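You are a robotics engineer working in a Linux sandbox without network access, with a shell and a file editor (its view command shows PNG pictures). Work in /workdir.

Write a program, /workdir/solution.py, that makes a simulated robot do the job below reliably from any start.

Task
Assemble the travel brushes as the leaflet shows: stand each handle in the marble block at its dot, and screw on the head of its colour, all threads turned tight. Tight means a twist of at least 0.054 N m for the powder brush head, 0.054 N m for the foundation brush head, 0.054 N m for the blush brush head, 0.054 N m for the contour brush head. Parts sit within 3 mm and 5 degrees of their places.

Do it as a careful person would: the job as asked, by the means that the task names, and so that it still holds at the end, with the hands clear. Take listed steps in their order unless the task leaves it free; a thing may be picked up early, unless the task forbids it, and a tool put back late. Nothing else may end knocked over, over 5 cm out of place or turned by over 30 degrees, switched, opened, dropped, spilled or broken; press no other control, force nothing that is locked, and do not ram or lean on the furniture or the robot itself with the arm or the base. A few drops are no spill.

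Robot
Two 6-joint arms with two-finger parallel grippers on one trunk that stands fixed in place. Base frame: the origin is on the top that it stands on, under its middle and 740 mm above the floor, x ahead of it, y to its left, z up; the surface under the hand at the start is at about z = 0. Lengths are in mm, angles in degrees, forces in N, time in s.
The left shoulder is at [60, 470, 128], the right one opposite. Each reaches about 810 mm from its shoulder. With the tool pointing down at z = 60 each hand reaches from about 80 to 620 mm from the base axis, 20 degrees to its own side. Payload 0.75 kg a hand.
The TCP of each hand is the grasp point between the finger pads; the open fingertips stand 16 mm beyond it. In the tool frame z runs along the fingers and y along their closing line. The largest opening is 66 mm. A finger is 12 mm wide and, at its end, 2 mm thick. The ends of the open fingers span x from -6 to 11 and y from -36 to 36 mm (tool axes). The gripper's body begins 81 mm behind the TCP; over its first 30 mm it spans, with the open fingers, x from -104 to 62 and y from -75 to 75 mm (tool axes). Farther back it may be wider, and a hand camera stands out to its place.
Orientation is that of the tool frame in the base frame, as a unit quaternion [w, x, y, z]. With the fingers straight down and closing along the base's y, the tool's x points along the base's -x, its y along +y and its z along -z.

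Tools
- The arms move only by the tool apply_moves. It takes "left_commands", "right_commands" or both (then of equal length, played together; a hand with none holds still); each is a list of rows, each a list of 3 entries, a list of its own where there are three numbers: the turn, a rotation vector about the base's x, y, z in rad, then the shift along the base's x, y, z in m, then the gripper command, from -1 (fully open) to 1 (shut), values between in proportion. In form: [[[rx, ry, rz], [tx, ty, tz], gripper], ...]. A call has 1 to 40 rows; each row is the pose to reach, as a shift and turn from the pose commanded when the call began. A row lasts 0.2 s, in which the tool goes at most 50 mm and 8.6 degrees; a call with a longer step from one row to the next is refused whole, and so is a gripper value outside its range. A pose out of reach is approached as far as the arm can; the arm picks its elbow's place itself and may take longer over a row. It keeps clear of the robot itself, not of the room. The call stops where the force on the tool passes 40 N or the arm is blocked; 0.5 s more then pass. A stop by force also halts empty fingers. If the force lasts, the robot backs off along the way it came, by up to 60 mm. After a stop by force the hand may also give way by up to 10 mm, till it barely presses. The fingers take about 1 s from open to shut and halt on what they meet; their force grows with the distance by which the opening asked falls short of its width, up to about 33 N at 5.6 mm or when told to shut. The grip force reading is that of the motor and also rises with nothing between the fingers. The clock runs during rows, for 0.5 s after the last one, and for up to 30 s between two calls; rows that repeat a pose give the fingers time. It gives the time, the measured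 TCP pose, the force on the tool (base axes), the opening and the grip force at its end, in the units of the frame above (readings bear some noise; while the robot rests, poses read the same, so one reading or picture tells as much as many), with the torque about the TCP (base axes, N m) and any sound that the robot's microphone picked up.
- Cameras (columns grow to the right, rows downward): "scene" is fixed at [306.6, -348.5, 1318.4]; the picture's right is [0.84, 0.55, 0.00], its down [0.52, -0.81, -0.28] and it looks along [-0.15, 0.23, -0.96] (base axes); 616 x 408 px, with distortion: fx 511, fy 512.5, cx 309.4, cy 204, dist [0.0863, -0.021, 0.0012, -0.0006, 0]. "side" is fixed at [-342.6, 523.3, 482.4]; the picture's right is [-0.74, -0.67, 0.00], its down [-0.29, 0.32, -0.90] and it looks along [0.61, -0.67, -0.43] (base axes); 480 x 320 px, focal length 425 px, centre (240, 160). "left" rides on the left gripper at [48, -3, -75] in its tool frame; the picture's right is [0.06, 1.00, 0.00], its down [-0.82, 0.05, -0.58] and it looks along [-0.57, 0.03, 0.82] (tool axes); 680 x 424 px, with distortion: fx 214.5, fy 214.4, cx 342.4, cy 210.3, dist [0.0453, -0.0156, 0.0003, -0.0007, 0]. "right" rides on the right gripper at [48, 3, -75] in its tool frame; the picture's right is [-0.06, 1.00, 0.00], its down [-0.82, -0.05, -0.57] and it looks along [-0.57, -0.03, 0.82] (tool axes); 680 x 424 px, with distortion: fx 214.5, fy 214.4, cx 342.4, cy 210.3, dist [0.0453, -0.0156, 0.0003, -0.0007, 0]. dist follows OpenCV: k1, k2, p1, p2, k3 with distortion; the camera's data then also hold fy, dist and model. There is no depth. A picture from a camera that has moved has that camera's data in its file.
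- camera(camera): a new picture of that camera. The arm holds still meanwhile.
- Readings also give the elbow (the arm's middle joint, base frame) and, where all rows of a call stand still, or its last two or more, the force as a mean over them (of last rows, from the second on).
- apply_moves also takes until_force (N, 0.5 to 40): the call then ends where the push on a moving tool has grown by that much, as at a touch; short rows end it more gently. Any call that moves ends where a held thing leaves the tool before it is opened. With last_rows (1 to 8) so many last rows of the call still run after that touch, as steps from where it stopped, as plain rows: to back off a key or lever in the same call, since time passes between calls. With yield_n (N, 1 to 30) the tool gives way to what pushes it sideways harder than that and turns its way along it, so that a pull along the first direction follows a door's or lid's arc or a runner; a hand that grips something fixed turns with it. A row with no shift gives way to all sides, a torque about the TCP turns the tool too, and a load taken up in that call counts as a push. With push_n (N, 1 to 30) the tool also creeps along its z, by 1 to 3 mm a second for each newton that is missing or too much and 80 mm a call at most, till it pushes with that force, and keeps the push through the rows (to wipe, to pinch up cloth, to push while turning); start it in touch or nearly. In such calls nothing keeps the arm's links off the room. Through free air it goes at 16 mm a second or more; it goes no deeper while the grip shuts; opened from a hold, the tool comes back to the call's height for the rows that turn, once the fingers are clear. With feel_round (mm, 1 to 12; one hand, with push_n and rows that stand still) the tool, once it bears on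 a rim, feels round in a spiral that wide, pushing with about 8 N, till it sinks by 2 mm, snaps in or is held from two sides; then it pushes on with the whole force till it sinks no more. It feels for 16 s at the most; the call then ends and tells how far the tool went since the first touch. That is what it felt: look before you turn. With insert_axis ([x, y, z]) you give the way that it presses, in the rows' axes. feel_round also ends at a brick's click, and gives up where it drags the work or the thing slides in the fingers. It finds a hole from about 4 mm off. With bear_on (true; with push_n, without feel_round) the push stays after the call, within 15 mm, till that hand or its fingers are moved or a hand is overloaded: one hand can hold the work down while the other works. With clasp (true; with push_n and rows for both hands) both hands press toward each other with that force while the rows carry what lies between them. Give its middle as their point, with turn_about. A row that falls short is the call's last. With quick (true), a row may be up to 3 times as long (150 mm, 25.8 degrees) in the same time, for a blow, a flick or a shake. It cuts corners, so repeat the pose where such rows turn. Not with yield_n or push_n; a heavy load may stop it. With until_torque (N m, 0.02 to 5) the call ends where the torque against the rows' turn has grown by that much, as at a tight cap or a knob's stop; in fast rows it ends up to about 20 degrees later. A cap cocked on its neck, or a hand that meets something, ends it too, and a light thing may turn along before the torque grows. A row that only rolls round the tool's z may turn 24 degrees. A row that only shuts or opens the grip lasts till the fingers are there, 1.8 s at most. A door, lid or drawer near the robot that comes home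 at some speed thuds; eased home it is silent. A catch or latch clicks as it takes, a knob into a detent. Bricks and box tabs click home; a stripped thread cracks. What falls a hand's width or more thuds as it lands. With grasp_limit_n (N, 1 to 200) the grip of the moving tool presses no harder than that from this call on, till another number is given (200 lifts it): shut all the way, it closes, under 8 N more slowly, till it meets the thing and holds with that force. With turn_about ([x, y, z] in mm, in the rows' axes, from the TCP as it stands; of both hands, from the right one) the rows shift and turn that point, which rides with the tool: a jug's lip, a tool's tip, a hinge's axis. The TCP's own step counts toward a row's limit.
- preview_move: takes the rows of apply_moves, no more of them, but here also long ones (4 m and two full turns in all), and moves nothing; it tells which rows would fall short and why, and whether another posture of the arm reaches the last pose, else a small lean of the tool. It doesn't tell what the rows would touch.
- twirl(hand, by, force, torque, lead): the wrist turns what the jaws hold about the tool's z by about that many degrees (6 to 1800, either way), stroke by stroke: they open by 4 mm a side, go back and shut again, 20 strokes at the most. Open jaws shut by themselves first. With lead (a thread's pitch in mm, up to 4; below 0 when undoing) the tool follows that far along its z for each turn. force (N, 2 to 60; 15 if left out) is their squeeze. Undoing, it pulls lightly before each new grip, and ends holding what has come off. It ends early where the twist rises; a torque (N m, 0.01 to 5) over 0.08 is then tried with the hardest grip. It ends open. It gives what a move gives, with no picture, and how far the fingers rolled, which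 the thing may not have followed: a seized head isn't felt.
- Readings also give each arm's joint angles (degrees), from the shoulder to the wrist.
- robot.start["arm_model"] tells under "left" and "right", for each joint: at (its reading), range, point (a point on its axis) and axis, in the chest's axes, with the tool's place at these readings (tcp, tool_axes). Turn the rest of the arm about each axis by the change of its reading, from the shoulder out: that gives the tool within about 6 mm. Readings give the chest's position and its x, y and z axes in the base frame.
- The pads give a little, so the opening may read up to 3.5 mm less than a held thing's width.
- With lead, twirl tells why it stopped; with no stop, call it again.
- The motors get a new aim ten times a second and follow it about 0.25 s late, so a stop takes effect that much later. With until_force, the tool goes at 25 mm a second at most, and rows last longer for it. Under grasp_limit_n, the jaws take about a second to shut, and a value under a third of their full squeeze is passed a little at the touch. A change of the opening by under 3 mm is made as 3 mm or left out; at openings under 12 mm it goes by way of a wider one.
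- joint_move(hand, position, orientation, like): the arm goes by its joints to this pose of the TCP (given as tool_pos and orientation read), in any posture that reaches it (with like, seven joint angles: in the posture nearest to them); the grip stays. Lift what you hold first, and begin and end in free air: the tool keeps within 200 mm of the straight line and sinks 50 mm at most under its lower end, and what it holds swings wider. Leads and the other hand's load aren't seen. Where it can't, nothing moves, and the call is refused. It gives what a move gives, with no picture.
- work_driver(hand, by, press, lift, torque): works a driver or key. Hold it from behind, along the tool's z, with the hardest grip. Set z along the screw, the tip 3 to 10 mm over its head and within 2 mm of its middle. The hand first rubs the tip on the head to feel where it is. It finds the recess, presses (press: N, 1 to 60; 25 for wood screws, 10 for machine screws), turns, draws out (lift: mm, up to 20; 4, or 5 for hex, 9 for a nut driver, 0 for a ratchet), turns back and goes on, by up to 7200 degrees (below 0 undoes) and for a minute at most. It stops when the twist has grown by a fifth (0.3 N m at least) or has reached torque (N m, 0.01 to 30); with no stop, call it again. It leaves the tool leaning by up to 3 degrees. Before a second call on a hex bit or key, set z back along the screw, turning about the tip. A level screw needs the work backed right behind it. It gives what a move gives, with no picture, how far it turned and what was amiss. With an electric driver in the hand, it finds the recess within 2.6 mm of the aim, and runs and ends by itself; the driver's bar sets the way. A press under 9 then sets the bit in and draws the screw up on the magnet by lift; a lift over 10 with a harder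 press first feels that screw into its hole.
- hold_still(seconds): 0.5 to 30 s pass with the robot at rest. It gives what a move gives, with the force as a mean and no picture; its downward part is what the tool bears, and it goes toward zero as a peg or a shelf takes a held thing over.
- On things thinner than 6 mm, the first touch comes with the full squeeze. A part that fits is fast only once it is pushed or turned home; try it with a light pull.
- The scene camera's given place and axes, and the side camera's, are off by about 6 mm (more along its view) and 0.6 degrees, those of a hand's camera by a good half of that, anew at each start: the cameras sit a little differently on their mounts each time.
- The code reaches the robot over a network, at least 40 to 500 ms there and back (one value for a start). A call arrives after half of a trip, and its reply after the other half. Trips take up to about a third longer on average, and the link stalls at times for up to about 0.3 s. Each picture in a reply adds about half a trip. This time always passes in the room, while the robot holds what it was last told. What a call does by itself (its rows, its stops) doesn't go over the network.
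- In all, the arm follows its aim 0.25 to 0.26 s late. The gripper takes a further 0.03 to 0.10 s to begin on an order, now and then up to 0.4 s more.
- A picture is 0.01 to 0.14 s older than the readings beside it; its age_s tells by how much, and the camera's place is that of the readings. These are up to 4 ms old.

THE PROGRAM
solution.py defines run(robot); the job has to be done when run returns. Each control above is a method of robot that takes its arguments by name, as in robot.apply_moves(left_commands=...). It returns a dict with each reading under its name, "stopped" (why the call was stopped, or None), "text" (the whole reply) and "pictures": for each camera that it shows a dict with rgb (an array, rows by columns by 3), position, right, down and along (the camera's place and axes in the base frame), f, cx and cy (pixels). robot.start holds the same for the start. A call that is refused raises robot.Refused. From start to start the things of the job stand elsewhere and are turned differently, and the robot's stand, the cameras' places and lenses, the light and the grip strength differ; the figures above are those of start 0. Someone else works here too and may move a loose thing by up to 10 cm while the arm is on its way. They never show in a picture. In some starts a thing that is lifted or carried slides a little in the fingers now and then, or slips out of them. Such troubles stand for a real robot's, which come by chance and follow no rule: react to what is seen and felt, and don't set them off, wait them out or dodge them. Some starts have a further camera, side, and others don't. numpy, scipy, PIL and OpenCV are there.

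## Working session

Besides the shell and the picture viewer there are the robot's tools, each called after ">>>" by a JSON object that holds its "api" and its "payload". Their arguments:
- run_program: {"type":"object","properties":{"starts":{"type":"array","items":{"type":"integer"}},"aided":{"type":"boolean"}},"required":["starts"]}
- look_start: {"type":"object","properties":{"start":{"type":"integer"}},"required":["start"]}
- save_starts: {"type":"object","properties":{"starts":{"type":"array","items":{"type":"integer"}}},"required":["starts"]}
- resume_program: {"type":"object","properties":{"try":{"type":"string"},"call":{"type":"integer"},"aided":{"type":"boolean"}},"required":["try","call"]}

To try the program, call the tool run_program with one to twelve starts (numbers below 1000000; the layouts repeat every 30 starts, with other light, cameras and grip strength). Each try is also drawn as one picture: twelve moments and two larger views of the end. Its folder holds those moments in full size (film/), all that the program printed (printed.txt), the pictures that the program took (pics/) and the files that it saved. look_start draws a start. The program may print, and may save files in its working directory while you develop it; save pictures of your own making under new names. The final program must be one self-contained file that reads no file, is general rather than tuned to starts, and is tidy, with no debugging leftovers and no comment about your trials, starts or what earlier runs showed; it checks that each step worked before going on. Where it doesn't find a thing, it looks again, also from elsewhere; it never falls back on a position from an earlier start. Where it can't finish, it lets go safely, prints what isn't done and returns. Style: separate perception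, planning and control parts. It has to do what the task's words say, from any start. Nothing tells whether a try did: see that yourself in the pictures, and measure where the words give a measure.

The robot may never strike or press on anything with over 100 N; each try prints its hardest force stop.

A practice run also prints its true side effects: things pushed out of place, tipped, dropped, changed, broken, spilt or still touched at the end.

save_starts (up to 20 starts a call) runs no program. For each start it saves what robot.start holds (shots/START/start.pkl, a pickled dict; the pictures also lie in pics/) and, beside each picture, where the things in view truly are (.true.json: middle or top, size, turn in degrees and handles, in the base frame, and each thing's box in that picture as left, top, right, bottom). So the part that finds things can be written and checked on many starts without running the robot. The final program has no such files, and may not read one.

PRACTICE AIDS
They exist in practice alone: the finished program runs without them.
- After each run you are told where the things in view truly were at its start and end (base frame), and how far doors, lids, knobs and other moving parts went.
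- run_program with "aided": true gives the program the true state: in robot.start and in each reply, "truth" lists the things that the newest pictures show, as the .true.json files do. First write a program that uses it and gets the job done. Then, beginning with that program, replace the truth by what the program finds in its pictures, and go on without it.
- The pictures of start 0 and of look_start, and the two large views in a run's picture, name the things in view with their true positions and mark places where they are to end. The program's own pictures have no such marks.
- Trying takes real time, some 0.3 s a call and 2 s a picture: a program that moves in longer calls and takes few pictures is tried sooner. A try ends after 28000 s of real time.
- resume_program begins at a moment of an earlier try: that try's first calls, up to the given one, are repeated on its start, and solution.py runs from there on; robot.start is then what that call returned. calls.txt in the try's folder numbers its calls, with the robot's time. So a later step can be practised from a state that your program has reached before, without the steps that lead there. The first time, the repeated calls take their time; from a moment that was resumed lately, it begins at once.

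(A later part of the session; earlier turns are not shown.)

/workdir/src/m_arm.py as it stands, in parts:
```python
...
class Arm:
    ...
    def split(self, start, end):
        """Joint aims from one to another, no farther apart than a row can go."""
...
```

```bash
cd /workdir; cat src/n_look.py src/h_tracking.py src/f_zblock.py
```

```text
# ======================================================================================
# Control: looking
# ======================================================================================


def see_part(arm, part, slack, view=None):
    """Bring a part's pose up to date. It may have shifted by `slack` against this hand's reckoning."""
    view = view or arm.look()
    doubt = part.doubt + spread(slack, slack / 8)
    sighting = follow_part(view, part, doubt, hidden_by(view, arm.table.parts, part))
    if sighting.edges < 0.3:
        raise Trouble(f"{part} is not where it was")
    part.pose, part.doubt = sighting.pose, sighting.covariance
    return sighting


def recognise(arm, part):
    """As see_part, for the first look of a hand that has come to take a part from the table."""
    view = arm.look()
    sighting = see_part(arm, part, 6.5, view)
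    paint = paint_seen(view, part, part.pose)
    note("recognise", part, paint, sighting.colours, sighting.edges)  #DEV
    unclear = paint is None and sighting.colours < 0.2
    if sighting.edges < (0.7 if unclear else 0.45) or paint not in (part.colour, None):
        raise Trouble(f"{part} is not where it was")


def see_held(arm, view):
    """Bring the hold on a part up to date. It counts as unchanged unless a slide fits clearly better."""
    part = arm.held
    if not arm.grips(part):
        raise Trouble(f"{part} has left the fingers")
    part.pose = view.tool @ arm.hold
    to_part = adjoint(inverse(arm.hold))
    still, slid = (follow_part(view, part, part.doubt + to_part @ slack @ to_part.T)
                   for slack in (spread(0.05, 0.05), spread([2.0, 0.05, 3.0], [0.1, 2.5, 0.1])))
    sighting = slid if slid.edges > still.edges + 0.12 else still
    if sighting.edges < 0.6:
        swung = search_held(view, part, arm.hold)
        sighting = swung if swung.edges > sighting.edges + 0.15 else sighting
        note("SWUNG" * (sighting is swung), swung.colours, swung.edges)  #DEV
    arm.hold, part.doubt = inverse(view.tool) @ sighting.pose, sighting.covariance
    part.pose = arm.tool @ arm.hold
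    note("hold", "SLID" * (sighting is slid), arm.hold[:3, 3], arm.hold[:3, 2] * 57.3, sighting.edges)  #DEV


def see_block(arm, view, slack):
    """Bring the block's pose up to date."""
    table = arm.table
    fit = follow_block(view, table.block, slack, table.parts)
    if fit is None:
        raise Trouble("the block is not where it was")
    shift = max(np.linalg.norm(apply(fit.pose, socket) - apply(table.block, socket)) for socket in SOCKETS.values())
    table.set_block(fit.pose)
    if shift > 12 + 2 * slack:
        raise Trouble("the block has been moved")


class Scout:
    """Looks around for the things of the job."""

    BEARING_VIEWS = ((-85, 25, 310), (-90, 5, 240), (-150, 10, 210), (-75, 35, 190), (-10, 10, 210), (-45, 0, 180),
                     (-120, 25, 260), (-50, 20, 270), (-100, 15, 190), (-20, 20, 300))
    SEARCH_VIEWS = ((90, 22, 260), (170, 18, 260), (20, 22, 250), (-90, 20, 260))

    def __init__(self, robot, arms, table):
        self.robot, self.arms, self.table = robot, arms, table

    def overview(self):
        for arm in self.arms:
            arm.park()
        return View(self.robot.camera(camera="scene")["pictures"]["scene"])

    def get_bearings(self):
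        """Find the leaflet and the block, and learn from the block where the hands truly are."""
        table = self.table
        table.leaflet = find_leaflet([View(self.robot.start["pictures"]["scene"])])
        for arm in self.arms:
            arm.take_aim()
            arm.park()
            view = arm.picture()
            fit = fit_fingers(view, arm.kinematics.forward(view.joints), arm.opening)
            note("fingers", fit.share, (inverse(fit.pose) @ view.camera)[:3, 3])  #DEV
            arm.model.set_seat(fit, view.camera)
        scene = self.overview()
        table.leaflet = find_leaflet([scene]) if table.leaflet is None else table.leaflet
        calibration = Calibration({arm.hand: arm.model for arm in self.arms})
        views = []
        for arm in self.arms:
            views += [(arm, view) for view in self.study_block(arm, calibration)]
            calibration.refit()
            table.set_block(calibration.block)
            arm.park()
        for arm, view in views:
            view.camera = arm.model.tool(view.joints) @ arm.model.mount()
        table.leaflet = find_leaflet([scene] + [view for _, view in views])

    def study_block(self, arm, calibration):
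        table, side, views, whites = self.table, SIDE[arm.hand], [], []
        for yaw, pitch, distance in self.BEARING_VIEWS:
            middle = np.array([250.0, 30.0, BLOCK_TOP]) if table.block is None else table.block[:3, 3]
            postures = (arm.planner.vantage(middle + Y * side * back, rad(yaw * side), rad(pitch), distance)
                        for back in (0, 30, 60, 100))
            q = next((q for q in postures if q is not None), None)
            if q is None:
                continue
            arm.travel(q)
            view = arm.look()
            fit = search_block(view)
            note("block", fit and (fit.matched, round(fit.share, 2), fit.pose[:3, 3], np.degrees(heading(fit.pose[:3, 0])).round(1)), level=2)  #DEV
            if fit:
                calibration.add(arm.hand, view, fit)
                table.set_block(flat_pose(*fit.pose[:2, 3], BLOCK_TOP, heading(fit.pose[:3, 0])))
                views.append(view)
                whites.append(marble_colour(view, fit.pose))
            if len(views) == 6:
                break
        if len(views) < 2:
            raise Trouble(f"the {arm.hand} hand does not find the block")
        arm.white = np.median(whites, axis=0)
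        return views

    def tour(self, stops):
        """Views of these places, each from the arm on its side, at the given yaw, pitch and distance."""
        for place, (yaw, pitch, distance) in stops:
            near = sorted(self.arms, key=lambda arm: np.linalg.norm(place - arm.kinematics.shoulder))
            for arm in sorted(near, key=lambda arm: arm.held is not None):
                q = arm.planner.vantage(place, rad(yaw), rad(pitch), distance)
                if q is not None:
                    arm.other.park()
                    arm.travel(q)
                    yield arm, arm.look()
                    break

    def find_block(self):
        table = self.table
        fitted = [part for part in table.parts if part.in_place]
        places = [table.block[:3, 3] + shift for shift in (0, Y * 90, -Y * 90)]
        yaws = np.degrees(heading(table.block[:3, 0])) + np.array([90, 45, 135, 0, 180, -90])
        for arm, view in self.tour((place, (yaw, 15, 320)) for place in places for yaw in yaws):
            held = hidden_by(view, [arm.held] if arm.held else [])
            fit = search_block(view, fitted, held)
            note("find block", fit and (fit.matched, fit.share, fit.pose[:3, 3]))  #DEV
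            if fit:
                return table.set_block(fit.pose)
        raise Trouble("the block is not to be found")

    def find(self, part):
        """Look for a part: where it last was, on the side where it is packed, then all over the table."""
        side = SIDE[part.packed_side]
        likely = [np.array([250.0, 250.0 * side, 10.0])]
        if part.last_pose is not None:
            likely.insert(0, np.r_[apply(part.last_pose, Z * part.length / 2)[:2], 10.0])
        elsewhere = [np.array([x, y * side, 10.0]) for x, y in
                     ((250, 20), (250, -230), (120, 150), (120, -150), (370, 380), (370, -380), (390, 0))]
        stops = [(place, view) for place in likely for view in self.SEARCH_VIEWS[:3]]
        stops += [(place, view) for view in self.SEARCH_VIEWS for place in elsewhere]
        for _, view in self.tour(stops):
            self.scan(view, type(part))
            if part.pose is not None:
                return
        raise Trouble(f"{part} is not to be found")

    def scan(self, view, kind):
        for part in self.table.parts:
            if isinstance(part, kind) and part.pose is None:
                sighting = search_part(view, part, self.table.may_hold, hidden_by(view, self.table.parts))
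                if sighting:
                    part.pose, part.doubt = sighting.pose, resting_doubt(part, sighting.pose, 3.0)
                    note("found", part, part.middle, part.pose[:3, 2], sighting.colours, sighting.edges)  #DEV

    def rises(self, parts, arm=None):
        """How far these parts stand above their places, as this hand sees it, or else as seen from the block's sides.

        Parts that are not seen at their places are left out.
        """
        table, rises = self.table, {}
        yaw = np.degrees(heading(table.block[:3, 0]))
        stops = [(table.block[:3, 3] + Z * 30, (yaw + turn, pitch, 230))
                 for pitch in (35, 20) for turn in (90, -90, 55, -125, 125, -55)]
        for viewer, view in islice(chain([(arm, arm.look())] if arm else [], self.tour(stops)), 4):
            with suppress(Trouble):
                see_block(viewer, view, 7.0)
                for part in parts:
                    sighting = sight_in_place(view, part, table.parts)
                    if sighting is not None:
                        rises[part] = min(rise_of(sighting, part), rises.get(part, np.inf))
            if all(rises.get(part, np.inf) < HEIGHT_TOLERANCE for part in parts):
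                break
        return rises
# ======================================================================================
# Perception: following things from picture to picture
# ======================================================================================

SIZE_DOUBT = 0.02           # how far, as a share, the distance told by a part's apparent size may be off
HEIGHT_TOLERANCE = 2.8      # how far a part may stand above its place


def part_hulls(part):
    return [apply(part.pose, body) for body in part.bodies]


def hidden_by(view, parts, behind=None):
    """The pixels covered by those of these parts that are nearer than `behind`."""
    def distance(part):
        return np.linalg.norm(part.middle - view.camera[:3, 3])

    parts = [part for part in parts if part.pose is not None and part is not behind]
    nearer = [part for part in parts if behind is None or distance(part) < distance(behind)]
    return view.outline_mask([hull for part in nearer for hull in part_hulls(part)], 4)


def follow_part(view, part, doubt, hidden=None):
    """Look for a part near its pose. Gives the sighting, with pose and covariance weighed against the doubt."""
    prior = part.pose
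    ray = part.middle - view.camera[:3, 3]
    scale = view.focal[0] / np.linalg.norm(ray)
    local_ray = np.r_[prior[:3, :3].T @ ray, 0, 0, 0]
    widened = doubt + SIZE_DOUBT ** 2 * np.outer(local_ray, local_ray) + spread(0.1, 0.1)
    plane = prior[:3, :3].T @ turn_onto(Z, unit(ray))[:, :2]
    flat = plane.T @ widened[:3, :3] @ plane
    steps = np.stack(np.meshgrid(*[np.linspace(-3, 3, 21)] * 2), -1).reshape(-1, 2)
    offsets = steps @ (widened[:3, :3] @ plane @ np.linalg.inv(np.linalg.cholesky(flat)).T).T
    feet = apply(prior, offsets)
    scores = resemblance(view, part, feet, np.tile(prior[:3, 2], (len(feet), 1)), hidden)
    scores *= np.exp(-0.04 * (steps ** 2).sum(1))
    weights = np.maximum(scores - 0.8 * scores.max(), 1e-12)
    reach = min(3.0, 2 * np.sqrt(np.trace(flat)))
    reaches = tuple(max(2.0, scale * reach * share) for share in (1.0, 0.5, 0.25, 0.0))

    def best_from(places):
        return max((Sighting(view, part, pose(prior[:3, :3], place), widened, reaches, hidden, prior)
                    for place in places), key=lambda candidate: candidate.edges * (0.3 + candidate.colours))

    sighting = best_from([prior[:3, 3], weights @ feet / weights.sum()])
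    if sighting.edges < 0.7 and reach >= 3.0:
        sighting = best_from([sighting.pose[:3, 3], *feet.reshape(21, 21, 3)[4:17:3, 4:17:3].reshape(-1, 3)])
    gain = doubt @ np.linalg.inv(widened)
    change = untwist(inverse(prior) @ sighting.pose)
    sighting.pose = prior @ twist(gain @ change)
    sighting.covariance = doubt - gain @ (widened - sighting.covariance) @ gain.T
    note("follow", part, f"{sighting.colours:.2f}/{sighting.edges:.2f}", "raw", change * [1, 1, 1, 57.3, 57.3, 57.3], "at", sighting.pose[:3, 3], "sd", np.sqrt(np.diag(sighting.covariance))[:3])  #DEV
    return sighting


def follow_block(view, block, slack, parts):
    """Look for the block near its pose, or else anywhere."""
    fitted = [part for part in parts if part.in_place]
    hidden = hidden_by(view, [part for part in parts if not part.in_place])
    level = flat_pose(*block[:3, 3], heading(block[:3, 0]))
    reach = view.focal[0] * slack / np.linalg.norm(block[:3, 3] - view.camera[:3, 3])
    wide, narrow = [r for r in (24, 16, 10, 6) if r < 2.5 * reach] + [4, 3, 2, 2], [5, 3, 2, 2]
    starts = [(level, wide)] + [(level @ pose(None, Y * slack * share), narrow) for share in (0, 0.5, -0.5)]
    fits = [fit_block(view, start, spread(slack, [1.0, 1.0, 2.0]), reaches, fitted, hidden) for start, reaches in starts]
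    fit = max(filter(None, fits), key=lambda fit: fit.matched, default=None)
    note("block", fit and (fit.matched, round(fit.share, 2), untwist(inverse(block) @ fit.pose) * [1, 1, 1, 57.3, 57.3, 57.3], fit.pose[:3, 3]), [f and f.matched for f in fits])  #DEV
    return fit or search_block(view, fitted, hidden)


def search_held(view, part, hold):
    """Find a part between the pads, however far it has swung and slid in their plane."""
    def sight(guess, reaches):
        to_part = adjoint(inverse(guess) @ view.tool)
        return Sighting(view, part, guess, to_part @ spread([5.0, 0.3, 5.0], [0.3, 4.0, 0.3]) @ to_part.T, reaches)

    sightings = []
    for swing in rad(np.arange(-60, 61, 6)):
        poses = np.array([view.tool @ pose(rot(Y * swing), (x, 0, z + 8)) @ shifted(hold, -8 * Z)
                          for x in range(-14, 15, 2) for z in range(-14, 15, 2)])
        scores = resemblance(view, part, poses[:, :3, 3], poses[:, :3, 2])
        weights = np.maximum(scores - 0.85 * scores.max(), 1e-12)
        sightings.append(sight(pose(poses[0, :3, :3], weights @ poses[:, :3, 3] / weights.sum()), (12, 8, 5, 3, 2)))
    sightings.sort(key=lambda sighting: -sighting.merit)
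    return max((sight(sighting.pose, (8, 5, 3, 2, 2)) for sighting in sightings[:4]),
               key=lambda sighting: sighting.edges * (0.3 + sighting.colours))


def sight_in_place(view, part, parts):
    """A part that is at its place, or straight above it; or None."""
    hidden, doubt = hidden_by(view, parts, part), spread([0.6, 0.6, 2.5], [0.5, 0.5, 3.0 if part.square else 0.01])
    sightings = [Sighting(view, part, part.pose @ pose(None, Z * rise), doubt, reaches, hidden)
                 for rise in range(0, 25 if part.square else 5, 4) for reaches in ((5, 3, 2, 2), (2, 2))]
    best = max(sightings, key=lambda sighting: sighting.edges - 0.004 * abs(rise_of(sighting, part)))
    note("in place?", part, rise_of(best, part), best.edges, paint_seen(view, part, best.pose, hidden), [(round(float(rise_of(s, part)), 1), round(s.edges, 2)) for s in sightings[::2]])  #DEV
    return best if best.edges > 0.55 and paint_seen(view, part, best.pose, hidden) in (part.colour, None) else None


def rise_of(sighting, part):
    return apply(inverse(part.pose), sighting.pose[:3, 3])[2]
# ======================================================================================
# Perception: the marble block
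# ======================================================================================


class BlockMarks:
    """The edges and paints of the block and of the parts fitted in it, for an eye in the block's frame."""

    def __init__(self, eye, fitted):
        self.outlines = {part: [Outline(body + part.seat, eye, 6.0) for body in part.bodies] for part in fitted}
        self.paints = [(colour, socket + DOT_OFFSET + np.vstack([ring(1.5, 4), ring(3.5, 8)]))
                       for colour, socket in SOCKETS.items()]
        self.paints = [(colour, points) for colour, points in self.paints if self.clear(points).mean() > 0.7]
        edges = self.bare_edges({part.colour for part in fitted})
        self.edges = edges.only(self.clear(edges.points))
        for part in fitted:
            if isinstance(part, Handle):
                self.add_handle(part, eye)

    @staticmethod
    def bare_edges(filled):
        edges = Edges()
        for colour, socket in SOCKETS.items():
            for n in (X, Y, -X, -Y) if colour not in filled else ():
                side = np.cross(Z, n)
                edges.line(socket + (n - side) * SOCKET_HALF, socket + (n + side) * SOCKET_HALF, 5, n, GREY, 0.15)
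            rim = ring(1.0, 14)
            edges.add(socket + DOT_OFFSET + rim * DOT_RADIUS, np.cross(Z, rim), rim, ABSORBS[colour])
        length, width = BLOCK_HALF
        for s in (1, -1):
            edges.line(np.array([-length, s * width, 0]), np.array([length, s * width, 0]), 24, -s * Y, Z, 0.03)
            edges.line(np.array([s * length, -width, 0]), np.array([s * length, width, 0]), 8, -s * X, Z, 0.08)
        return edges

    def clear(self, points, beside=None):
        """Which of these points no fitted part covers."""
        outlines = [outline for part in self.outlines if part is not beside for outline in self.outlines[part]]
        return np.all([outline.depth_inside(points) < -2.5 for outline in outlines] + [np.ones(len(points))], axis=0)

    def add_handle(self, handle, eye):
        body = Outline(handle.bodies[0] + handle.seat, eye, 3.0)
        flanks = (np.abs(body.along[:, 2]) > 0.9) & (body.points[:, 2] > 2) & self.clear(body.points, handle)
        body.add_to(self.edges, flanks, PAINT_EDGE[handle.colour])
        face = facing_spots(eye - handle.seat, handle.radius, SOCKET_DEPTH, SOCKET_DEPTH + 22) + handle.seat
        if self.clear(face, handle).mean() > 0.7:
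            self.paints.append((handle.colour, face))


def fit_block(view, guess, covariance, reaches, fitted=(), hidden=None):
    marks = BlockMarks(apply(inverse(guess), view.camera[:3, 3]), fitted)
    fit = fit_edges(view, lambda eye: marks.edges, guess, covariance, reaches, hidden)
    paints = [(colour, view.paint_at(apply(fit.pose, points), hidden)) for colour, points in marks.paints]
    agreement = sum(1 if paint == colour else -1 for colour, paint in paints if paint is not None)
    return fit if fit.matched >= 45 and fit.share > 0.55 and agreement > 0 else None


def darkening(plan, width):
    """For each colour channel, how much darker spots up to this many cells wide are than their ground."""
    level = np.log(plan + 0.01) / 2.2
    kernel = cv2.getStructuringElement(cv2.MORPH_ELLIPSE, (width, width))
    return cv2.morphologyEx(cv2.GaussianBlur(level, (0, 0), 0.7), cv2.MORPH_CLOSE, kernel) - level


def colour_evidence(dark):
    """Maps from 0 to 1 of how much a darkening looks like each colour."""
    r, g, b = np.moveaxis(dark, -1, 0)
    raw = {"pink": np.minimum(g - r, 2 * (g - b)) / 0.3, "teal": (r - np.maximum(g, b)) / 0.3,
           "black": dark.min(-1) / 0.8, "purple": np.minimum(g - b, 2 * (g - r)) / 0.3}
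    return {colour: np.tanh(np.maximum(value, 0)) for colour, value in raw.items()}


def search_block(view, fitted=(), hidden=None, cell=2.0):
    """Find the block anywhere on the table by its pattern of dots and sockets."""
    xs, ys = np.arange(20, 480, cell), np.arange(-340, 380, cell)
    plan, valid = view.plan_view(xs, ys, BLOCK_TOP)
    dark = cv2.GaussianBlur(darkening(plan, 13), (0, 0), 1.5)
    dots = colour_evidence(dark)
    holes = np.tanh(cv2.GaussianBlur(dark.min(-1), (0, 0), 1.5) / 0.5)
    places = np.array([SOCKETS[c] + DOT_OFFSET for c in COLOURS] + [SOCKETS[c] for c in COLOURS])
    pad = 64
    maps = [np.pad(m * valid, pad) for m in [dots[c] for c in COLOURS] + [holes] * 4]
    blurred = [cv2.GaussianBlur(cv2.dilate(m, np.ones((3, 3))), (0, 0), 1) for m in maps]
    candidates = []
    for yaw in rad(np.arange(0, 360, 3)):
        for scale in (0.92, 0.96, 1.0, 1.04, 1.08):
            cells = np.round(places @ rot(Z * yaw).T * scale / cell).astype(int)[:, :2] + pad
            score = sum(m[j:j + len(ys), i:i + len(xs)] for m, (i, j) in zip(blurred, cells))
            row, column = np.unravel_index(score.argmax(), score.shape)
            candidates.append((score[row, column], yaw, cells + (column, row), (xs[column], ys[row])))
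    candidates.sort(key=lambda candidate: -candidate[0])
    tried = []
    for _, yaw, cells, middle in candidates:
        if len(tried) == 4:
            break
        if any(abs(wrap(yaw - other)) < rad(10) for other in tried):
            continue
        tried.append(yaw)
        guess = flat_pose(*middle, BLOCK_TOP, yaw)
        spots = [(place, peak_near(m, i, j)) for place, m, (i, j) in zip(places, maps, cells)]
        spots = [(place, np.r_[(xs[0], ys[0]) + (spot - pad) * cell, BLOCK_TOP]) for place, spot in spots
                 if spot is not None]
        if len(spots) < 3:
            continue
        model, seen = (np.array(column) for column in zip(*spots))
        result = least_squares(
            lambda x: np.r_[(view.project(apply(guess @ twist(x), model)) - view.project(seen)).ravel(),
                            x * [0.05, 0.05, 0.1, 25, 25, 1]], np.zeros(6), loss="soft_l1")
        fit = fit_block(view, guess @ twist(result.x), spread(20.0, 8.0), (8, 5, 3, 2, 2), fitted, hidden)
        if fit and fit.matched >= 70:
            return fit
    return None


def peak_near(evidence, column, row, radius=3):
    window = evidence[row - radius:row + radius + 1, column - radius:column + radius + 1]
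    if window.size == 0 or window.max() < 0.3:
        return None
    weights = np.maximum(window - 0.7 * window.max(), 0)
    steps = np.arange(-radius, radius + 1)
    return np.array([column + weights.sum(0) @ steps / weights.sum(), row + weights.sum(1) @ steps / weights.sum()])


def marble_colour(view, block):
    """The tint of the block's top, which is taken for white."""
    spots = np.array([[x + dx, y, 0] for x in (-62, 0, 62) for dx in range(-15, 16, 3) for y in range(-26, 27, 3)])
    pixels = view.project(apply(block, spots))
    light = sample(view.light, pixels)[view.shows(pixels)] + 1e-3
    light = light[light.max(1) < 0.9]
    return np.median(light / light[:, 1:2], axis=0) if len(light) else np.ones(3)
```

```bash
cd /workdir; grep -h -E "enter socket|placing .* handle" runs/028_start41/log.txt | cut -c1-190; echo; for r in runs/026_* runs/027_* runs/028_*; do echo -n "$r: "; grep -E "enter socket|placing .* handle" $r/log.txt | awk '/placing/{printf "| %s %s %s:", $3,$5,$7} /enter socket/{printf " x"}'; echo; done
```

```text
146  placing right the teal handle -90.0
167  enter socket [-2.03  2.77  2.1 ] [ 1.56 -1.47  2.8 ] [-1.12 -1.94 -1.3 ] [3.1, 6.6, 9.3]
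183  enter socket [-2.07  1.8   1.8 ] [-0.16 -1.12  2.25] [ 0.04 -3.71 -7.18] [4.6, 13.6, 0.4]
256  placing right the pink handle -90.0
278  enter socket [-1.71  2.97  2.03] [ 2.5  -2.52  3.11] [-0.64 -2.86 -0.28] [-1.0, -0.9, 6.6]
293  enter socket [-2.86  3.17  2.86] [ 2.31 -1.91  4.57] [-0.36 -2.79 -0.27] [5.1, 9.1, 13.9]
309  enter socket [-1.83  2.58  2.68] [ 2.18 -2.16  3.47] [-0.07 -3.56  0.39] [-2.1, 1.7, 8.1]
327  enter socket [-2.09  2.56  2.6 ] [ 2.54 -2.52  3.83] [ 0.02 -3.46  0.03] [-2.9, -2.1, 7.2]
347  enter socket [-1.73  2.36  2.12] [ 2.88 -2.74  3.78] [ 1.41 -4.37  0.06] [1.5, 3.8, 10.3]
366  placing right the pink handle -90.0
388  enter socket [-2.19  2.81  2.11] [ 1.18 -1.61  3.55] [ 0.03 -1.64 -3.11] [1.7, 4.6, 7.3]
472  placing right the purple handle 90.0
496  enter socket [ 1.14 -4.1   1.9 ] [-0.28  1.03  1.17] [-0.28  0.45 -7.98] [-2.7, -19.6, 0.4]
576  placing right the black handle 90.0
604  enter socket [-1.99 -4.32  2.62] [0.63 0.88 1.95] [-0.14  0.17 -6.69] [-5.1, -18.8, 0.3]

runs/026_start30: | right teal 90.0: x| right pink 90.0: x| right purple 90.0: x x| right black 90.0: x
runs/026_start31: | right teal 90.0: x| right pink 90.0: x| right purple -90.0: x x| right black 90.0: x
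runs/026_start32: | right teal 90.0: x| right pink 90.0: x| right purple 90.0: x| right black 90.0: x
runs/026_start34: | right teal 90.0: x| right pink 90.0: x| right purple 90.0: x| right black 90.0: x
runs/026_start35: | right teal 90.0: x| right pink 90.0: x| right purple 90.0: x| right black 90.0: x
runs/026_start36: | right teal 90.0: x| right pink 90.0: x| left purple 90.0: x| right black 90.0: x
runs/026_start38: | right teal -90.0: x| right pink -90.0: x| right purple 0.0:| right purple -90.0: x x x| right black -90.0: x
runs/026_start39: | right teal 90.0: x| right pink 90.0: x| right purple 90.0: x| right black 90.0: x
runs/026_start40: | right teal 90.0: x| right pink 90.0: x| right purple 90.0: x| right black 90.0: x
runs/026_start41: | right teal -90.0: x| right pink -90.0: x| right purple 90.0: x| right black 90.0: x
runs/026_start42: | right teal -90.0: x| right pink -90.0: x| right purple -90.0: x| right black -90.0: x
runs/026_start44: | right teal 90.0: x| right pink 90.0: x| right purple 90.0: x| right black 90.0: x
runs/027_start30: | right teal 90.0: x| right pink 90.0: x| right purple 90.0: x| right black 90.0: x
runs/027_start31: | right teal 90.0: x| right pink 90.0: x| right purple -90.0: x| right black 90.0: x
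runs/027_start39: | right teal 90.0: x| right pink 90.0: x| right purple 90.0: x| right black 90.0: x
runs/027_start41: | right teal -90.0: x| right pink -90.0: x| right purple 90.0: x| right black 90.0: x
runs/028_start30: | right teal 90.0: x| right pink 90.0: x| right purple 90.0: x| right black 90.0: x x
runs/028_start31: | right teal 90.0: x| right pink 90.0: x| right purple -90.0: x| right black 90.0: x
runs/028_start39: | right teal 90.0: x| right pink 90.0: x| right purple 90.0: x| right black 90.0: x
runs/028_start41: | right teal -90.0: x x| right pink -90.0: x x x x x| right pink -90.0: x| right purple 90.0: x| right black 90.0: x
```

```bash
cd /workdir; cat dev/x_common.py dev/exp12.py; cat dev/build.py; cat dev/lg.sh
```

```text
def true_pose(p,t):
    c=np.array(t['centre'])
    if isinstance(p,Handle):
        h=rot(Z*rad(t['yaw']+90))@X; return part_pose(c-h*42.5,h)
    return part_pose(np.r_[c[:2],4.],Z)
def from_truth(job,kind=Part):
    T=truths(job.robot.start)
    for p in job.table.parts:
        if isinstance(p,kind) and p.pose is None:
            p.pose=true_pose(p,T[true_name(p)]); p.doubt=resting_doubt(p,p.pose,2.0)
def run(robot):
    try: run1(robot)
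    except Exception:
        import traceback; note(traceback.format_exc())
_enter=enter_stud
def enter_stud(arm,plan,*a):
    r=_enter(arm,plan,*a)
    T=truths(arm.robot.camera(camera=arm.hand)).get(true_name(arm.held))
    if T: z=T['foot_top_z'][0]; note('ENTERED? mine',r,'true',z<91.6,z)
    return r
def run1(robot): Job(Counting(robot)).run()
import glob,sys,re
def source(extra=(),final=False):
    parts=[open(f).read() for f in sorted(glob.glob('/workdir/src/*.py'))+list(extra)]
    if final: parts=[''.join(l for l in p.splitlines(True) if not l.rstrip().endswith('#DEV')) for p in parts]
    return '\n\n'.join(p.strip('\n')+'\n' for p in parts if p.strip())
def load():
    g={}
    for f in sorted(glob.glob('/workdir/src/*.py')): exec(compile(open(f).read(),f,'exec'),g)
    g['note']=lambda *a,level=1: print(*a) if level<=g.get('LEVEL',1) else None
    import pickle,cv2
    def load_view(run,n):
        d=pickle.load(open(f'/workdir/runs/{run}/v{n:03d}.pkl','rb')); rgb=cv2.imdecode(d['png'],1)
        v=g['View'](dict(rgb=rgb,f=d['focal'][0],fy=d['focal'][1],cx=d['centre'][0],cy=d['centre'][1],dist=d['lens'],right=d['camera'][:3,0],down=d['camera'][:3,1],along=d['camera'][:3,2],position=d['camera'][:3,3]))
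        v.tool=d['tool']; v.joints=d['joints']; v.opening=d['opening']; v.bgr=rgb[...,::-1].copy(); v.hand=d['hand']; v.number=n; v.white=d.get('white',v.white); v.d=d
        v.hidden=v.outline_mask(g['finger_hulls'](v.tool,v.opening)); return v
    g['load_view']=load_view
    return g
if __name__=='__main__':
    import base64,zlib
    a=sys.argv[1:]; s=source([x for x in a if x.endswith('.py')],'final' in a)
    for x in a:
        if x.endswith('.pkl'): s+='\nSAVED=%r\n'%base64.b64encode(zlib.compress(open(x,'rb').read()))
    open('/workdir/solution.py','w').write(s)
#!/bin/bash
# lg.sh RUN pattern [t0 t1] [width]
awk -v a=${3:-0} -v b=${4:-99999} '$1>=a && $1<=b' /workdir/runs/$1/log.txt | grep -E "$2" | sed -E 's/np.float64//g; s/array//g; s/ the / /g; s/\.0,/,/g; s/the commanded pose.*//; s/  +/ /g; s/\[ /[/g; s/ \]/]/g; s/'"'"'succeeds'"'"', //; s/'"'"'//g' | cut -c1-${5:-150}
```

```bash
cd /workdir; dev/lg.sh 028_start41 'lowered|enter socket|hold |block|TRUE' 140 410 170
```

```text
148 block (179, 0.93, ([-0.32, 0.44, 0.26, 0.38, -0.17, 0.12]), ([239.13, -14.73, 36.26])) [179, 179, 179, 179]
151 hold [20.76 0.29 56.11] [-19.65 -0.18 -53.83] 0.65
151 block (161, 0.88, ([0.49, -0.42, 0.2 , -0.21, 0.03, 0.02]), ([238.56, -14.42, 36.46])) [160, 160, None, 161]
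154 hold [20.83 0.46 55.98] [-19.63 -0.28 -53.83] 0.69
154 block (151, 0.89, ([-0.18, 0.08, 0.1 , 0.06, -0.01, 0.03]), ([238.76, -14.46, 36.56])) [151, 151, 151, 151]
167 enter socket [-2.03 2.77 2.1] [1.56 -1.47 2.8] [-1.12 -1.94 -1.3] [3.1, 6.6, 9.3]
171 hold SLID [17.46 0.53 55.63] [-17.57 -0.43 -54.54] 0.63
171 block (157, 0.91, ([0.1 , -0.12, -0. , -0.21, -0.03, 0.01]), ([238.63, -14.36, 36.56])) [157, 157, 157, 157]
183 enter socket [-2.07 1.8 1.8] [-0.16 -1.12 2.25] [0.04 -3.71 -7.18] [4.6, 13.6, 0.4]
185 lowered [0.15 -3.69 -10.05] [0.2, 4.7, 5.6]
187 lowered [0.06 -3.76 -14.27] [0.3, 2.3, 10.1]
191 TRUE teal handle [260, -7, 51.0] -168.0 0 [8, 93.0]
191 block (160, 0.9, ([-0.29, 0.29, -0.58, -0.06, 0.25, -0.18]), ([238.97, -14.58, 35.98])) [158, 158, 160, 159]
215 hold before centring [-21.2 -0.25 8.81] [1. -0. 0.03]
217 hold SLID [-21.88 0.2 8.52] [57.3 -0.3 0.18] 0.92
231 hold [-21.89 0.19 8.37] [57.3 -0.27 0.09] 0.97
245 hold before centring [20.03 0.06 57.65] [-0.34 -0. -0.94]
249 hold [19.58 0.23 57.2] [-18.95 -0. -54.08] 0.77
259 block (145, 0.87, ([-0.04, 0.88, -0.05, -0.09, -0.27, 0.11]), ([239.19, -15.43, 35.93])) [145, 145, 145, None]
261 hold [19.54 0.31 56.89] [-18.74 -0.07 -54.15] 0.76
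261 block (106, 0.82, ([0.22, -0.27, 0.07, -0.3 , -0.09, 0.14]), ([238.92, -15.21, 35.99])) [106, 106, None, 104]
264 hold [19.56 0.34 56.67] [-18.64 -0.11 -54.18] 0.78
264 block (84, 0.81, ([0.18, 0.03, 0.16, 0.06, 0.23, -0.06]), ([238.74, -15.28, 36.16])) [83, 83, 83, 84]
278 enter socket [-1.71 2.97 2.03] [2.5 -2.52 3.11] [-0.64 -2.86 -0.28] [-1, -0.9, 6.6]
281 hold [19.61 0.32 56.5] [-18.6 -0.09 -54.2] 0.84
281 block (75, 0.76, ([0.21, -0.01, 0.04, 0.2 , 0. , -0.04]), ([238.54, -15.31, 36.19])) [75, 75, 75, 74]
293 enter socket [-2.86 3.17 2.86] [2.31 -1.91 4.57] [-0.36 -2.79 -0.27] [5.1, 9.1, 13.9]
297 hold [19.71 0.33 56.34] [-18.61 -0.09 -54.19] 0.82
297 block (84, 0.82, ([-0.25, -0.06, -0.23, -0.15, -0.03, 0.04]), ([238.77, -15.19, 35.97])) [84, 84, 84, 83]
309 enter socket [-1.83 2.58 2.68] [2.18 -2.16 3.47] [-0.07 -3.56 0.39] [-2.1, 1.7, 8.1]
313 hold [19.85 0.4 56.21] [-18.67 -0.17 -54.17] 0.81
313 block (81, 0.77, ([0.13, -0.01, 0.13, -0.16, -0.04, -0.04]), ([238.64, -15.21, 36.1])) [81, 80, 80, 81]
327 enter socket [-2.09 2.56 2.6] [2.54 -2.52 3.83] [0.02 -3.46 0.03] [-2.9, -2.1, 7.2]
331 hold [19.94 0.55 56.09] [-18.73 -0.31 -54.15] 0.79
331 block (78, 0.76, ([0.36, 0.19, -0.1 , 0.43, 0.24, -0.06]), ([238.33, -15.47, 36.])) [78, 78, 78, 76]
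347 enter socket [-1.73 2.36 2.12] [2.88 -2.74 3.78] [1.41 -4.37 0.06] [1.5, 3.8, 10.3]
361 find block (184, 0.9583333333333334, ([239.64, -16.06, 36.67]))
371 block (140, 0.85, ([0.57, -0.5 , -0.59, 1.05, -0.2 , 0.11]), ([238.98, -15.67, 36.09])) [139, 139, 140, 137]
374 hold [19.92 0.62 56.18] [-18.71 -0.37 -54.16] 0.69
374 block (104, 0.81, ([-0.08, -0.15, -0.1 , -0.44, -0.11, 0.12]), ([239.02, -15.51, 36.])) [104, 104, None, 102]
377 hold [20. 0.66 56.22] [-18.72 -0.41 -54.16] 0.73
377 block (80, 0.78, ([0.5 , -0.3 , -0.09, 0.17, 0.3 , -0.08]), ([238.47, -15.32, 35.91])) [78, 78, 80, 77]
388 enter socket [-2.19 2.81 2.11] [1.18 -1.61 3.55] [0.03 -1.64 -3.11] [1.7, 4.6, 7.3]
390 lowered [0.07 -1.55 -11.26] [-0.3, 1.1, 5.1]
393 lowered [-0.21 -1.74 -16.03] [1.5, 4.1, 8.0]
396 TRUE pink handle [321, 7, 51.0] -168.0 0 [8, 93.0]
396 block (139, 0.87, ([-0.12, 0.22, -0.46, 0.05, 0.12, -0.13]), ([238.64, -15.51, 35.45])) [137, 137, 137, 139]
```

```bash
cd /workdir; cat > dev/socks.py <<'E'
import re,sys,glob,numpy as np
rows=[]
for pat in sys.argv[1:]:
  for r in sorted(glob.glob(f'/workdir/runs/{pat}_*')):
    for l in open(r+'/log.txt'):
        if 'placing' in l: who=l.split()[2:]
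        if 'enter socket' in l:
            v=[np.array([float(x) for x in re.split('[ ,]+',m.strip())]) for m in re.findall(r'\[([^\]]*)\]',l)]
            rows.append((r.split('/')[-1],who[0],who[2],who[-1],*v))
for r in sorted(rows,key=lambda r:r[5][2]-r[4][2]):
    ok=r[6][2]<-2.5
    if not ok or r[5][2]-r[4][2]>0.2 or r[6][2]>-4.5: print(*r[:4],'rise %.1f'%(r[5][2]-r[4][2]),r[4],r[5],r[6],'' if ok else 'MISS')
print(len(rows),sum(r[6][2]<-2.5 for r in rows),'touch pct',np.percentile([r[4][2] for r in rows],[0,10,50,90,100]),'rise',np.percentile([r[5][2]-r[4][2] for r in rows],[0,10,50,90,100]))
E
python3 dev/socks.py 026 027 028
```

```text
026_start36 right black 90.0 rise 0.2 [ 2.57 -3.91  1.88] [-1.4   1.39  2.08] [ 0.99 -0.1  -6.45] 
027_start39 right black 90.0 rise 0.2 [ 2.6  -2.28  1.86] [ 1.74 -1.15  2.11] [ 0.85  0.16 -7.88] 
026_start42 right teal -90.0 rise 0.3 [0.93 2.43 2.55] [-0.56  0.15  2.82] [-0.23 -1.36 -7.23] 
026_start32 right teal 90.0 rise 0.3 [-1.17 -3.49  0.99] [0.37 1.92 1.28] [-0.14  2.69 -7.21] 
026_start32 right black 90.0 rise 0.4 [-1.87 -2.2   0.61] [-1.4   1.01  0.98] [-0.05  1.33 -7.58] 
026_start32 right pink 90.0 rise 0.4 [-2.1  -1.99  1.65] [-0.81 -0.88  2.02] [-0.78  0.57 -8.58] 
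028_start41 right teal -90.0 rise 0.4 [-2.07  1.8   1.8 ] [-0.16 -1.12  2.25] [ 0.04 -3.71 -7.18] 
028_start39 right pink 90.0 rise 0.5 [ 2.04 -2.    1.31] [ 1.47 -0.68  1.8 ] [ 1.38  1.86 -6.99] 
027_start30 right teal 90.0 rise 0.5 [ 1.49 -3.19  1.69] [0.99 0.06 2.18] [ 0.2   1.38 -7.32] 
026_start31 right purple -90.0 rise 0.5 [1.61 2.78 1.21] [-0.32  0.05  1.71] [-0.92 -0.16 -6.99] 
026_start42 right black -90.0 rise 0.6 [0.76 2.85 1.2 ] [-0.5  -0.26  1.76] [ 0.06 -1.92 -7.21] 
026_start30 right teal 90.0 rise 0.6 [ 2.59 -1.8   1.59] [ 1.28 -0.34  2.19] [-0.18  1.36 -7.95] 
027_start41 right teal -90.0 rise 0.6 [-2.33  2.34  2.2 ] [ 2.14 -2.92  2.83] [-0.34 -1.71 -3.25] 
028_start39 right black 90.0 rise 0.7 [ 1.8  -2.61  1.24] [ 0.38 -0.47  1.92] [ 1.52 -0.65 -7.83] 
028_start41 right teal -90.0 rise 0.7 [-2.03  2.77  2.1 ] [ 1.56 -1.47  2.8 ] [-1.12 -1.94 -1.3 ] MISS
028_start39 right teal 90.0 rise 0.7 [ 2.31 -2.89  1.56] [-0.09 -0.42  2.27] [ 1.22  0.1  -9.15] 
028_start30 right black 90.0 rise 0.7 [ 1.4  -2.54  0.36] [-0.12 -0.65  1.08] [ 0.73 -0.37 -9.37] 
026_start41 right teal -90.0 rise 0.7 [-1.7   2.55  1.93] [ 2.04 -2.74  2.66] [-0.7  -1.8  -3.19] 
026_start39 right purple 90.0 rise 0.7 [ 1.74 -2.81  0.76] [ 0.18 -0.49  1.5 ] [ 1.62 -0.11 -6.85] 
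028_start41 right pink -90.0 rise 0.8 [-1.83  2.58  2.68] [ 2.18 -2.16  3.47] [-0.07 -3.56  0.39] MISS
026_start34 right pink 90.0 rise 0.9 [-3.   -2.21  1.81] [-1.35 -0.54  2.68] [-1.32 -0.44 -6.66] 
028_start30 right teal 90.0 rise 0.9 [ 2.82 -3.5   2.4 ] [ 1.94 -0.65  3.3 ] [ 0.31  1.09 -7.15] 
026_start30 right black 90.0 rise 0.9 [ 0.74 -1.99 -0.11] [-0.07 -0.78  0.8 ] [ 0.38  0.48 -9.61] 
026_start38 right teal -90.0 rise 1.0 [2.02 3.13 0.48] [ 0.49 -0.73  1.47] [-0.35 -2.29 -6.78] 
027_start31 right purple -90.0 rise 1.0 [2.65 3.01 1.82] [-0.35 -0.4   2.81] [ 0.02 -0.02 -7.44] 
026_start30 right purple 90.0 rise 1.0 [ 1.4  -3.31  1.62] [ 0.09 -0.53  2.64] [ 0.51 -0.6  -9.5 ] 
026_start39 right black 90.0 rise 1.1 [ 1.91 -2.99  1.61] [ 0.4  -0.57  2.68] [ 0.93 -0.91 -7.4 ] 
028_start41 right pink -90.0 rise 1.1 [-1.71  2.97  2.03] [ 2.5  -2.52  3.11] [-0.64 -2.86 -0.28] MISS
028_start41 right pink -90.0 rise 1.2 [-2.09  2.56  2.6 ] [ 2.54 -2.52  3.83] [ 0.02 -3.46  0.03] MISS
026_start38 right purple -90.0 rise 1.2 [1.43 1.55 3.63] [-1.76 -3.11  4.87] [-0.69 -4.05  1.74] MISS
028_start30 right purple 90.0 rise 1.4 [ 1.87 -2.66  2.57] [ 1.31 -0.23  3.98] [ 0.58 -0.5  -9.64] 
028_start41 right pink -90.0 rise 1.4 [-2.19  2.81  2.11] [ 1.18 -1.61  3.55] [ 0.03 -1.64 -3.11] 
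026_start38 right purple -90.0 rise 1.5 [1.94 2.84 2.22] [-1.92 -2.3   3.72] [-0.67 -3.77  1.73] MISS
028_start39 right purple 90.0 rise 1.5 [ 2.61 -2.9   1.95] [-0.26  1.63  3.47] [ 0.77 -0.1  -7.91] 
026_start41 right pink -90.0 rise 1.5 [-2.24  3.03  2.54] [ 1.61 -1.78  4.07] [-0.2  -1.06 -5.29] 
028_start30 right black 90.0 rise 1.5 [ 1.77 -2.95  2.81] [-0.58  3.16  4.35] [0.29 2.93 1.84] MISS
026_start38 right purple -90.0 rise 1.6 [1.96 2.88 0.93] [0.42 0.63 2.53] [ 0.15 -1.3  -7.89] 
026_start31 right purple -90.0 rise 1.6 [1.9  3.62 2.49] [-1.87 -2.83  4.13] [-0.39 -3.93  0.59] MISS
028_start41 right pink -90.0 rise 1.7 [-1.73  2.36  2.12] [ 2.88 -2.74  3.78] [ 1.41 -4.37  0.06] MISS
028_start41 right pink -90.0 rise 1.7 [-2.86  3.17  2.86] [ 2.31 -1.91  4.57] [-0.36 -2.79 -0.27] MISS
026_start40 right purple 90.0 rise 1.9 [ 2.17 -2.68  0.92] [-0.25  1.5   2.78] [ 1.3   0.81 -5.94] 
027_start41 right pink -90.0 rise 1.9 [-2.41  2.86  2.67] [ 1.93 -2.46  4.53] [-0.88 -0.49 -5.74] 
027_start30 right purple 90.0 rise 2.0 [ 1.51 -2.15  1.37] [ 1.22 -0.28  3.36] [ 0.93 -0.09 -8.87] 
026_start30 right purple 90.0 rise 2.7 [ 1.86 -2.87  2.21] [-1.3   2.58  4.94] [0.36 3.72 2.26] MISS
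91 80 touch pct [-0.11  0.61  1.69  2.57  3.63] rise [-1.9  -0.66  0.16  1.53  2.73]
```

```bash
cd /workdir; cat dev/ed.py; cat src/f_parts.py
```

```text
def sub(f,a,b):
    f='/workdir/'+(f if '/' in f else 'src/'+f); s=open(f).read(); assert s.count(a)==1,(f,a,s.count(a)); open(f,'w').write(s.replace(a,b))
def between(f,a,b,new):
    f='/workdir/'+(f if '/' in f else 'src/'+f); s=open(f).read(); i=s.index(a); j=s.index(b,i) if b else len(s); open(f,'w').write(s[:i]+new+s[j:])
# ======================================================================================
# Perception: handles and heads
# ======================================================================================

ANY_CHANGE = np.zeros(3)
PAINT_EDGE = {"pink": np.array([-0.55, 1, 0]), "teal": np.array([1, -0.55, 0]), "black": GREY,
              "purple": np.array([0, 1, -0.55])}


class Outline:
    """The outline of a convex body from an eye, as evenly spaced points."""

    def __init__(self, body, eye, spacing):
        self.eye = eye
        self.frame = turn_onto(unit(body.mean(0) - eye), Z)
        self.distance = np.linalg.norm(body.mean(0) - eye)
        corners = body[cv2.convexHull(self.flatten(body), returnPoints=False).ravel()]
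        self.polygon = self.flatten(corners)
        sides = np.roll(corners, -1, 0) - corners
        lengths = np.linalg.norm(np.roll(self.polygon, -1, 0) - self.polygon, axis=1)
        starts = np.cumsum(lengths) - lengths
        marks = np.arange(spacing / 2, lengths.sum(), spacing)
        side = np.searchsorted(starts, marks) - 1
        self.points = corners[side] + sides[side] * ((marks - starts[side]) / lengths[side])[:, None]
        self.along = unit(sides[side])
        self.outward = unit(np.cross(self.along, self.points - eye))

    def flatten(self, points):
        local = (points - self.eye) @ self.frame.T
        return (self.distance * local[:, :2] / np.maximum(local[:, 2:], 1.0)).astype(np.float32)

    def depth_inside(self, points):
        """How many mm within the outline these points appear."""
        flat, sides = self.flatten(points), unit(np.roll(self.polygon, -1, 0) - self.polygon)
        offsets = flat[:, None] - self.polygon
        return (sides[:, 0] * offsets[..., 1] - sides[:, 1] * offsets[..., 0]).min(1)

    def add_to(self, edges, chosen, channel, sign=1):
        edges.add(self.points[chosen], self.along[chosen], sign * self.outward[chosen], channel)


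def stack_edges(edges, lower, upper, joint, lower_channel, upper_channel, rest=()):
    """The outline of one body on another, and the border between them at the height `joint`."""
    def clear(outline, others):
        return np.all([other.depth_inside(outline.points) < -0.3 for other in others] or [True], axis=0)

    lower.add_to(edges, clear(lower, [upper, *rest]), lower_channel)
    upper.add_to(edges, clear(upper, [lower, *rest]), upper_channel)
    front, back, sign = (upper, lower, -1) if upper.eye[2] > joint else (lower, upper, 1)
    border = (back.depth_inside(front.points) > 0.3) & (np.abs(front.points[:, 2] - joint) < 0.5)
    front.add_to(edges, border & clear(front, rest), ANY_CHANGE, sign)


def add_near_rim(edges, eye, radius, height):
    """The near rim of a round top face, if the eye looks down on it."""
    if unit(eye - Z * height)[2] > 0.4:
        rim = ring(1.0, int(4 * radius))
        rim = rim[rim @ unit(eye * [1, 1, 0]) > 0.45]
        edges.add(rim * radius + Z * height, np.cross(Z, rim), rim, ANY_CHANGE)


def handle_edges(handle, eye):
    body, collar, stud = Outline(BODY, eye, 2.0), Outline(COLLAR, eye, 1.5), Outline(STUD, eye, 1.5)
    edges = Edges()
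    stack_edges(edges, body, collar, HANDLE_BODY, PAINT_EDGE[handle.colour], ANY_CHANGE, [stud])
    stud.add_to(edges, stud.points[:, 2] > COLLAR_TOP + 0.5, ANY_CHANGE)
    add_near_rim(edges, eye, COLLAR_RADIUS, COLLAR_TOP)
    mirroring = np.abs(unit(edges.points - eye)[:, 2]) > 0.8
    edges.channel[mirroring] = ANY_CHANGE
    return edges.only(edges.points[:, 2] >= handle.paint[0])


def head_edges(head, eye):
    band, ferrule, bristles = Outline(BAND, eye, 1.5), Outline(FERRULE, eye, 1.5), Outline(head.bodies[2], eye, 9.0)
    edges = Edges()
    stack_edges(edges, band, ferrule, BAND_TOP, PAINT_EDGE[head.colour], ANY_CHANGE, [bristles])
    add_near_rim(edges, eye, FERRULE_RADIUS, FERRULE_TOP)
    return edges


def part_edges(part):
    return lambda eye: (handle_edges if isinstance(part, Handle) else head_edges)(part, eye)


def resemblance(view, part, feet, axes, hidden=None):
    """For each of many poses, from 0 to 1, how much the colours there are those of the part."""
    toward = view.camera[:3, 3] - (feet + axes * part.paint[1] / 2)
    toward = unit(toward - axes * (toward * axes).sum(1)[:, None])
    across = np.cross(axes, toward)
    r = part.radius

    def mean(kind, spots, unseen):
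        s, u, w = np.array(spots, float).T[:, None, :, None]
        pixels = view.project(feet[:, None] + s * axes[:, None] + u * toward[:, None] + w * across[:, None])
        return np.where(view.shows(pixels, hidden), sample(view.likeness[kind], pixels), unseen).mean(1)

    def surface(span, count, inset):
        return [(s, r * 0.95, w) for s in np.linspace(span[0] + inset, span[1] - inset, count)
                for w in (-r / 2.5, 0, r / 2.5)]

    count = 8 if isinstance(part, Handle) else 2
    flanks = [(s, r / 2, w) for s in np.linspace(part.paint[0] + 3, part.paint[1] - 3, count) for w in (-r - 7, r + 7)]
    beyond = [(-9, r, w) for w in (-4, 0, 4)]
    paint = mean(part.colour, surface(part.paint, count, 3.5), 0.3)
    metal = np.minimum(1.5 * mean("copper", surface(part.metal, 2, 3.0), 0.2), 1)
    alone = (1 - mean(part.colour, flanks, 0.2)) * (1 if part.in_place else 1 - mean(part.colour, beyond, 0.2))
    if isinstance(part, Handle):
        return paint * alone * (0.3 + 0.7 * metal) * (1 - mean(part.colour, surface((72, 84), 2, 2.0), 0.2))
    bristles = mean("dark", [(s, 4, w) for s in (34, 39) for w in (-3, 3)], 0.4)
    return paint * alone * (0.15 + 0.85 * metal) * (0.3 + 0.7 * bristles)


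def facing_spots(eye, radius, bottom, top):
    """Points on the side of a part that is turned to an eye in the part's frame."""
    toward = unit(eye * [1, 1, 0])
    return np.array([Z * height + (0.9 * toward + aside * np.cross(Z, toward)) * radius
                     for height in np.linspace(bottom + 3, top - 3, 8) for aside in np.linspace(-0.6, 0.6, 7)])


def paint_seen(view, part, T, hidden=None):
    """The name of the paint on a part in this pose, or None."""
    return view.paint_at(apply(T, facing_spots(apply(inverse(T), view.camera[:3, 3]), part.radius, *part.paint)), hidden)


def part_pose(foot, axis):
    """Upright, or lying with x upward."""
    return pose(np.eye(3) if axis[2] > 0.7 else np.c_[Z, np.cross(axis, Z), axis], foot)


def resting_doubt(part, T, shift):
    """How far a part that rests on something may be from this pose."""
    if T[2, 2] > 0.7:
        return spread([shift, shift, 3.0], [0.5, 0.5, 25.0 if part.square else 0.01])
    return spread([4.0, shift, shift], [6.0, 1.5 if part.square else 5.0, 0.5 if part.square else 0.01])


class Sighting:
    """A part's pose fitted to a picture, and how well the picture agrees with it."""

    def __init__(self, view, part, guess, covariance, reaches, hidden=None, prior=None):
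        fit = fit_edges(view, part_edges(part), guess, covariance, reaches, hidden, prior)
        self.pose, self.covariance = fit.pose, fit.covariance
        self.colours = resemblance(view, part, fit.pose[None, :3, 3], fit.pose[None, :3, 2], hidden)[0]
        self.edges = fit.matched / max(fit.in_sight, 25)
        self.merit = self.colours * self.edges


def search_resting(view, part, standing, allowed, hidden):
    """The best sighting of a part that stands, or else lies, at an allowed place in the picture; or None."""
    likely = (view.likeness[part.colour] > 0.5) & (view.hidden == 0) & (hidden == 0)
    inner = cv2.distanceTransform(likely.astype(np.uint8), cv2.DIST_L2, 3)
    ridge = (inner > 0) & (inner < 30) & (inner >= 0.85 * cv2.dilate(inner, np.ones((5, 5))))
    pixels = np.argwhere(ridge)[:, ::-1]
    if len(pixels) == 0:
        return None
    middle = part.paint[1] / 2
    feet, axes = [], []
    for height in part.standing_heights if standing else part.lying_heights:
        spots = view.on_level(pixels, height + (middle if standing else part.radius * 0.8))
        rays = spots - view.camera[:3, 3]
        near = (np.linalg.norm(rays, axis=1) < 420) & (unit(rays)[:, 2] < -0.45)
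        spots = spots[near & allowed(spots * [1, 1, 0] + Z * height)]
        spots = spots[np.unique(np.round(spots / (1.5 if standing else 3.0)), axis=0, return_index=True)[1]]
        spots = spots[::len(spots) // 1200 + 1]
        toward = unit((view.camera[:3, 3] - spots) * [1, 1, 0])
        for axis in [Z] if standing else ring(1.0, 72):
            offset = toward * part.radius if standing else Z * part.radius * 0.8
            feet.append(spots - offset - axis * middle)
            axes.append(np.tile(axis, (len(spots), 1)))
    feet, axes = np.vstack(feet), np.vstack(axes)
    if len(feet) == 0:
        return None
    scores = resemblance(view, part, feet, axes, hidden)
    sightings = []
    for _ in range(10):
        best = scores.argmax()
        if scores[best] < 0.25:
            break
        guess = part_pose(feet[best], axes[best])
        for turn in rad([0, 30, -30]) if standing and part.square else [0.0]:
            start = guess @ pose(rot(Z * turn))
            sightings.append(Sighting(view, part, start, resting_doubt(part, guess, 4.0), (6, 4, 3, 2, 2), hidden))
        if sightings[-1].merit > 0.75:
            break
        scores[(np.linalg.norm((feet - feet[best])[:, :2], axis=1) < 8) & (axes @ axes[best] > np.cos(rad(8)))] = 0
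    sightings = [sighting for sighting in sightings if sighting.edges > 0.58 and sighting.colours > 0.3
                 and paint_seen(view, part, sighting.pose, hidden) == part.colour]
    return max(sightings, key=lambda sighting: sighting.merit * sighting.edges, default=None)


def search_part(view, part, allowed, hidden):
    """The best sighting of a part anywhere in the picture, or None. The way that it is packed counts as likelier."""
    usual, other = (search_resting(view, part, standing, allowed, hidden)
                    for standing in (part.packed_standing, not part.packed_standing))
    if other is None or other.merit < 0.4:
        return usual
    return usual if usual is not None and usual.edges + 0.05 > other.edges else other
```

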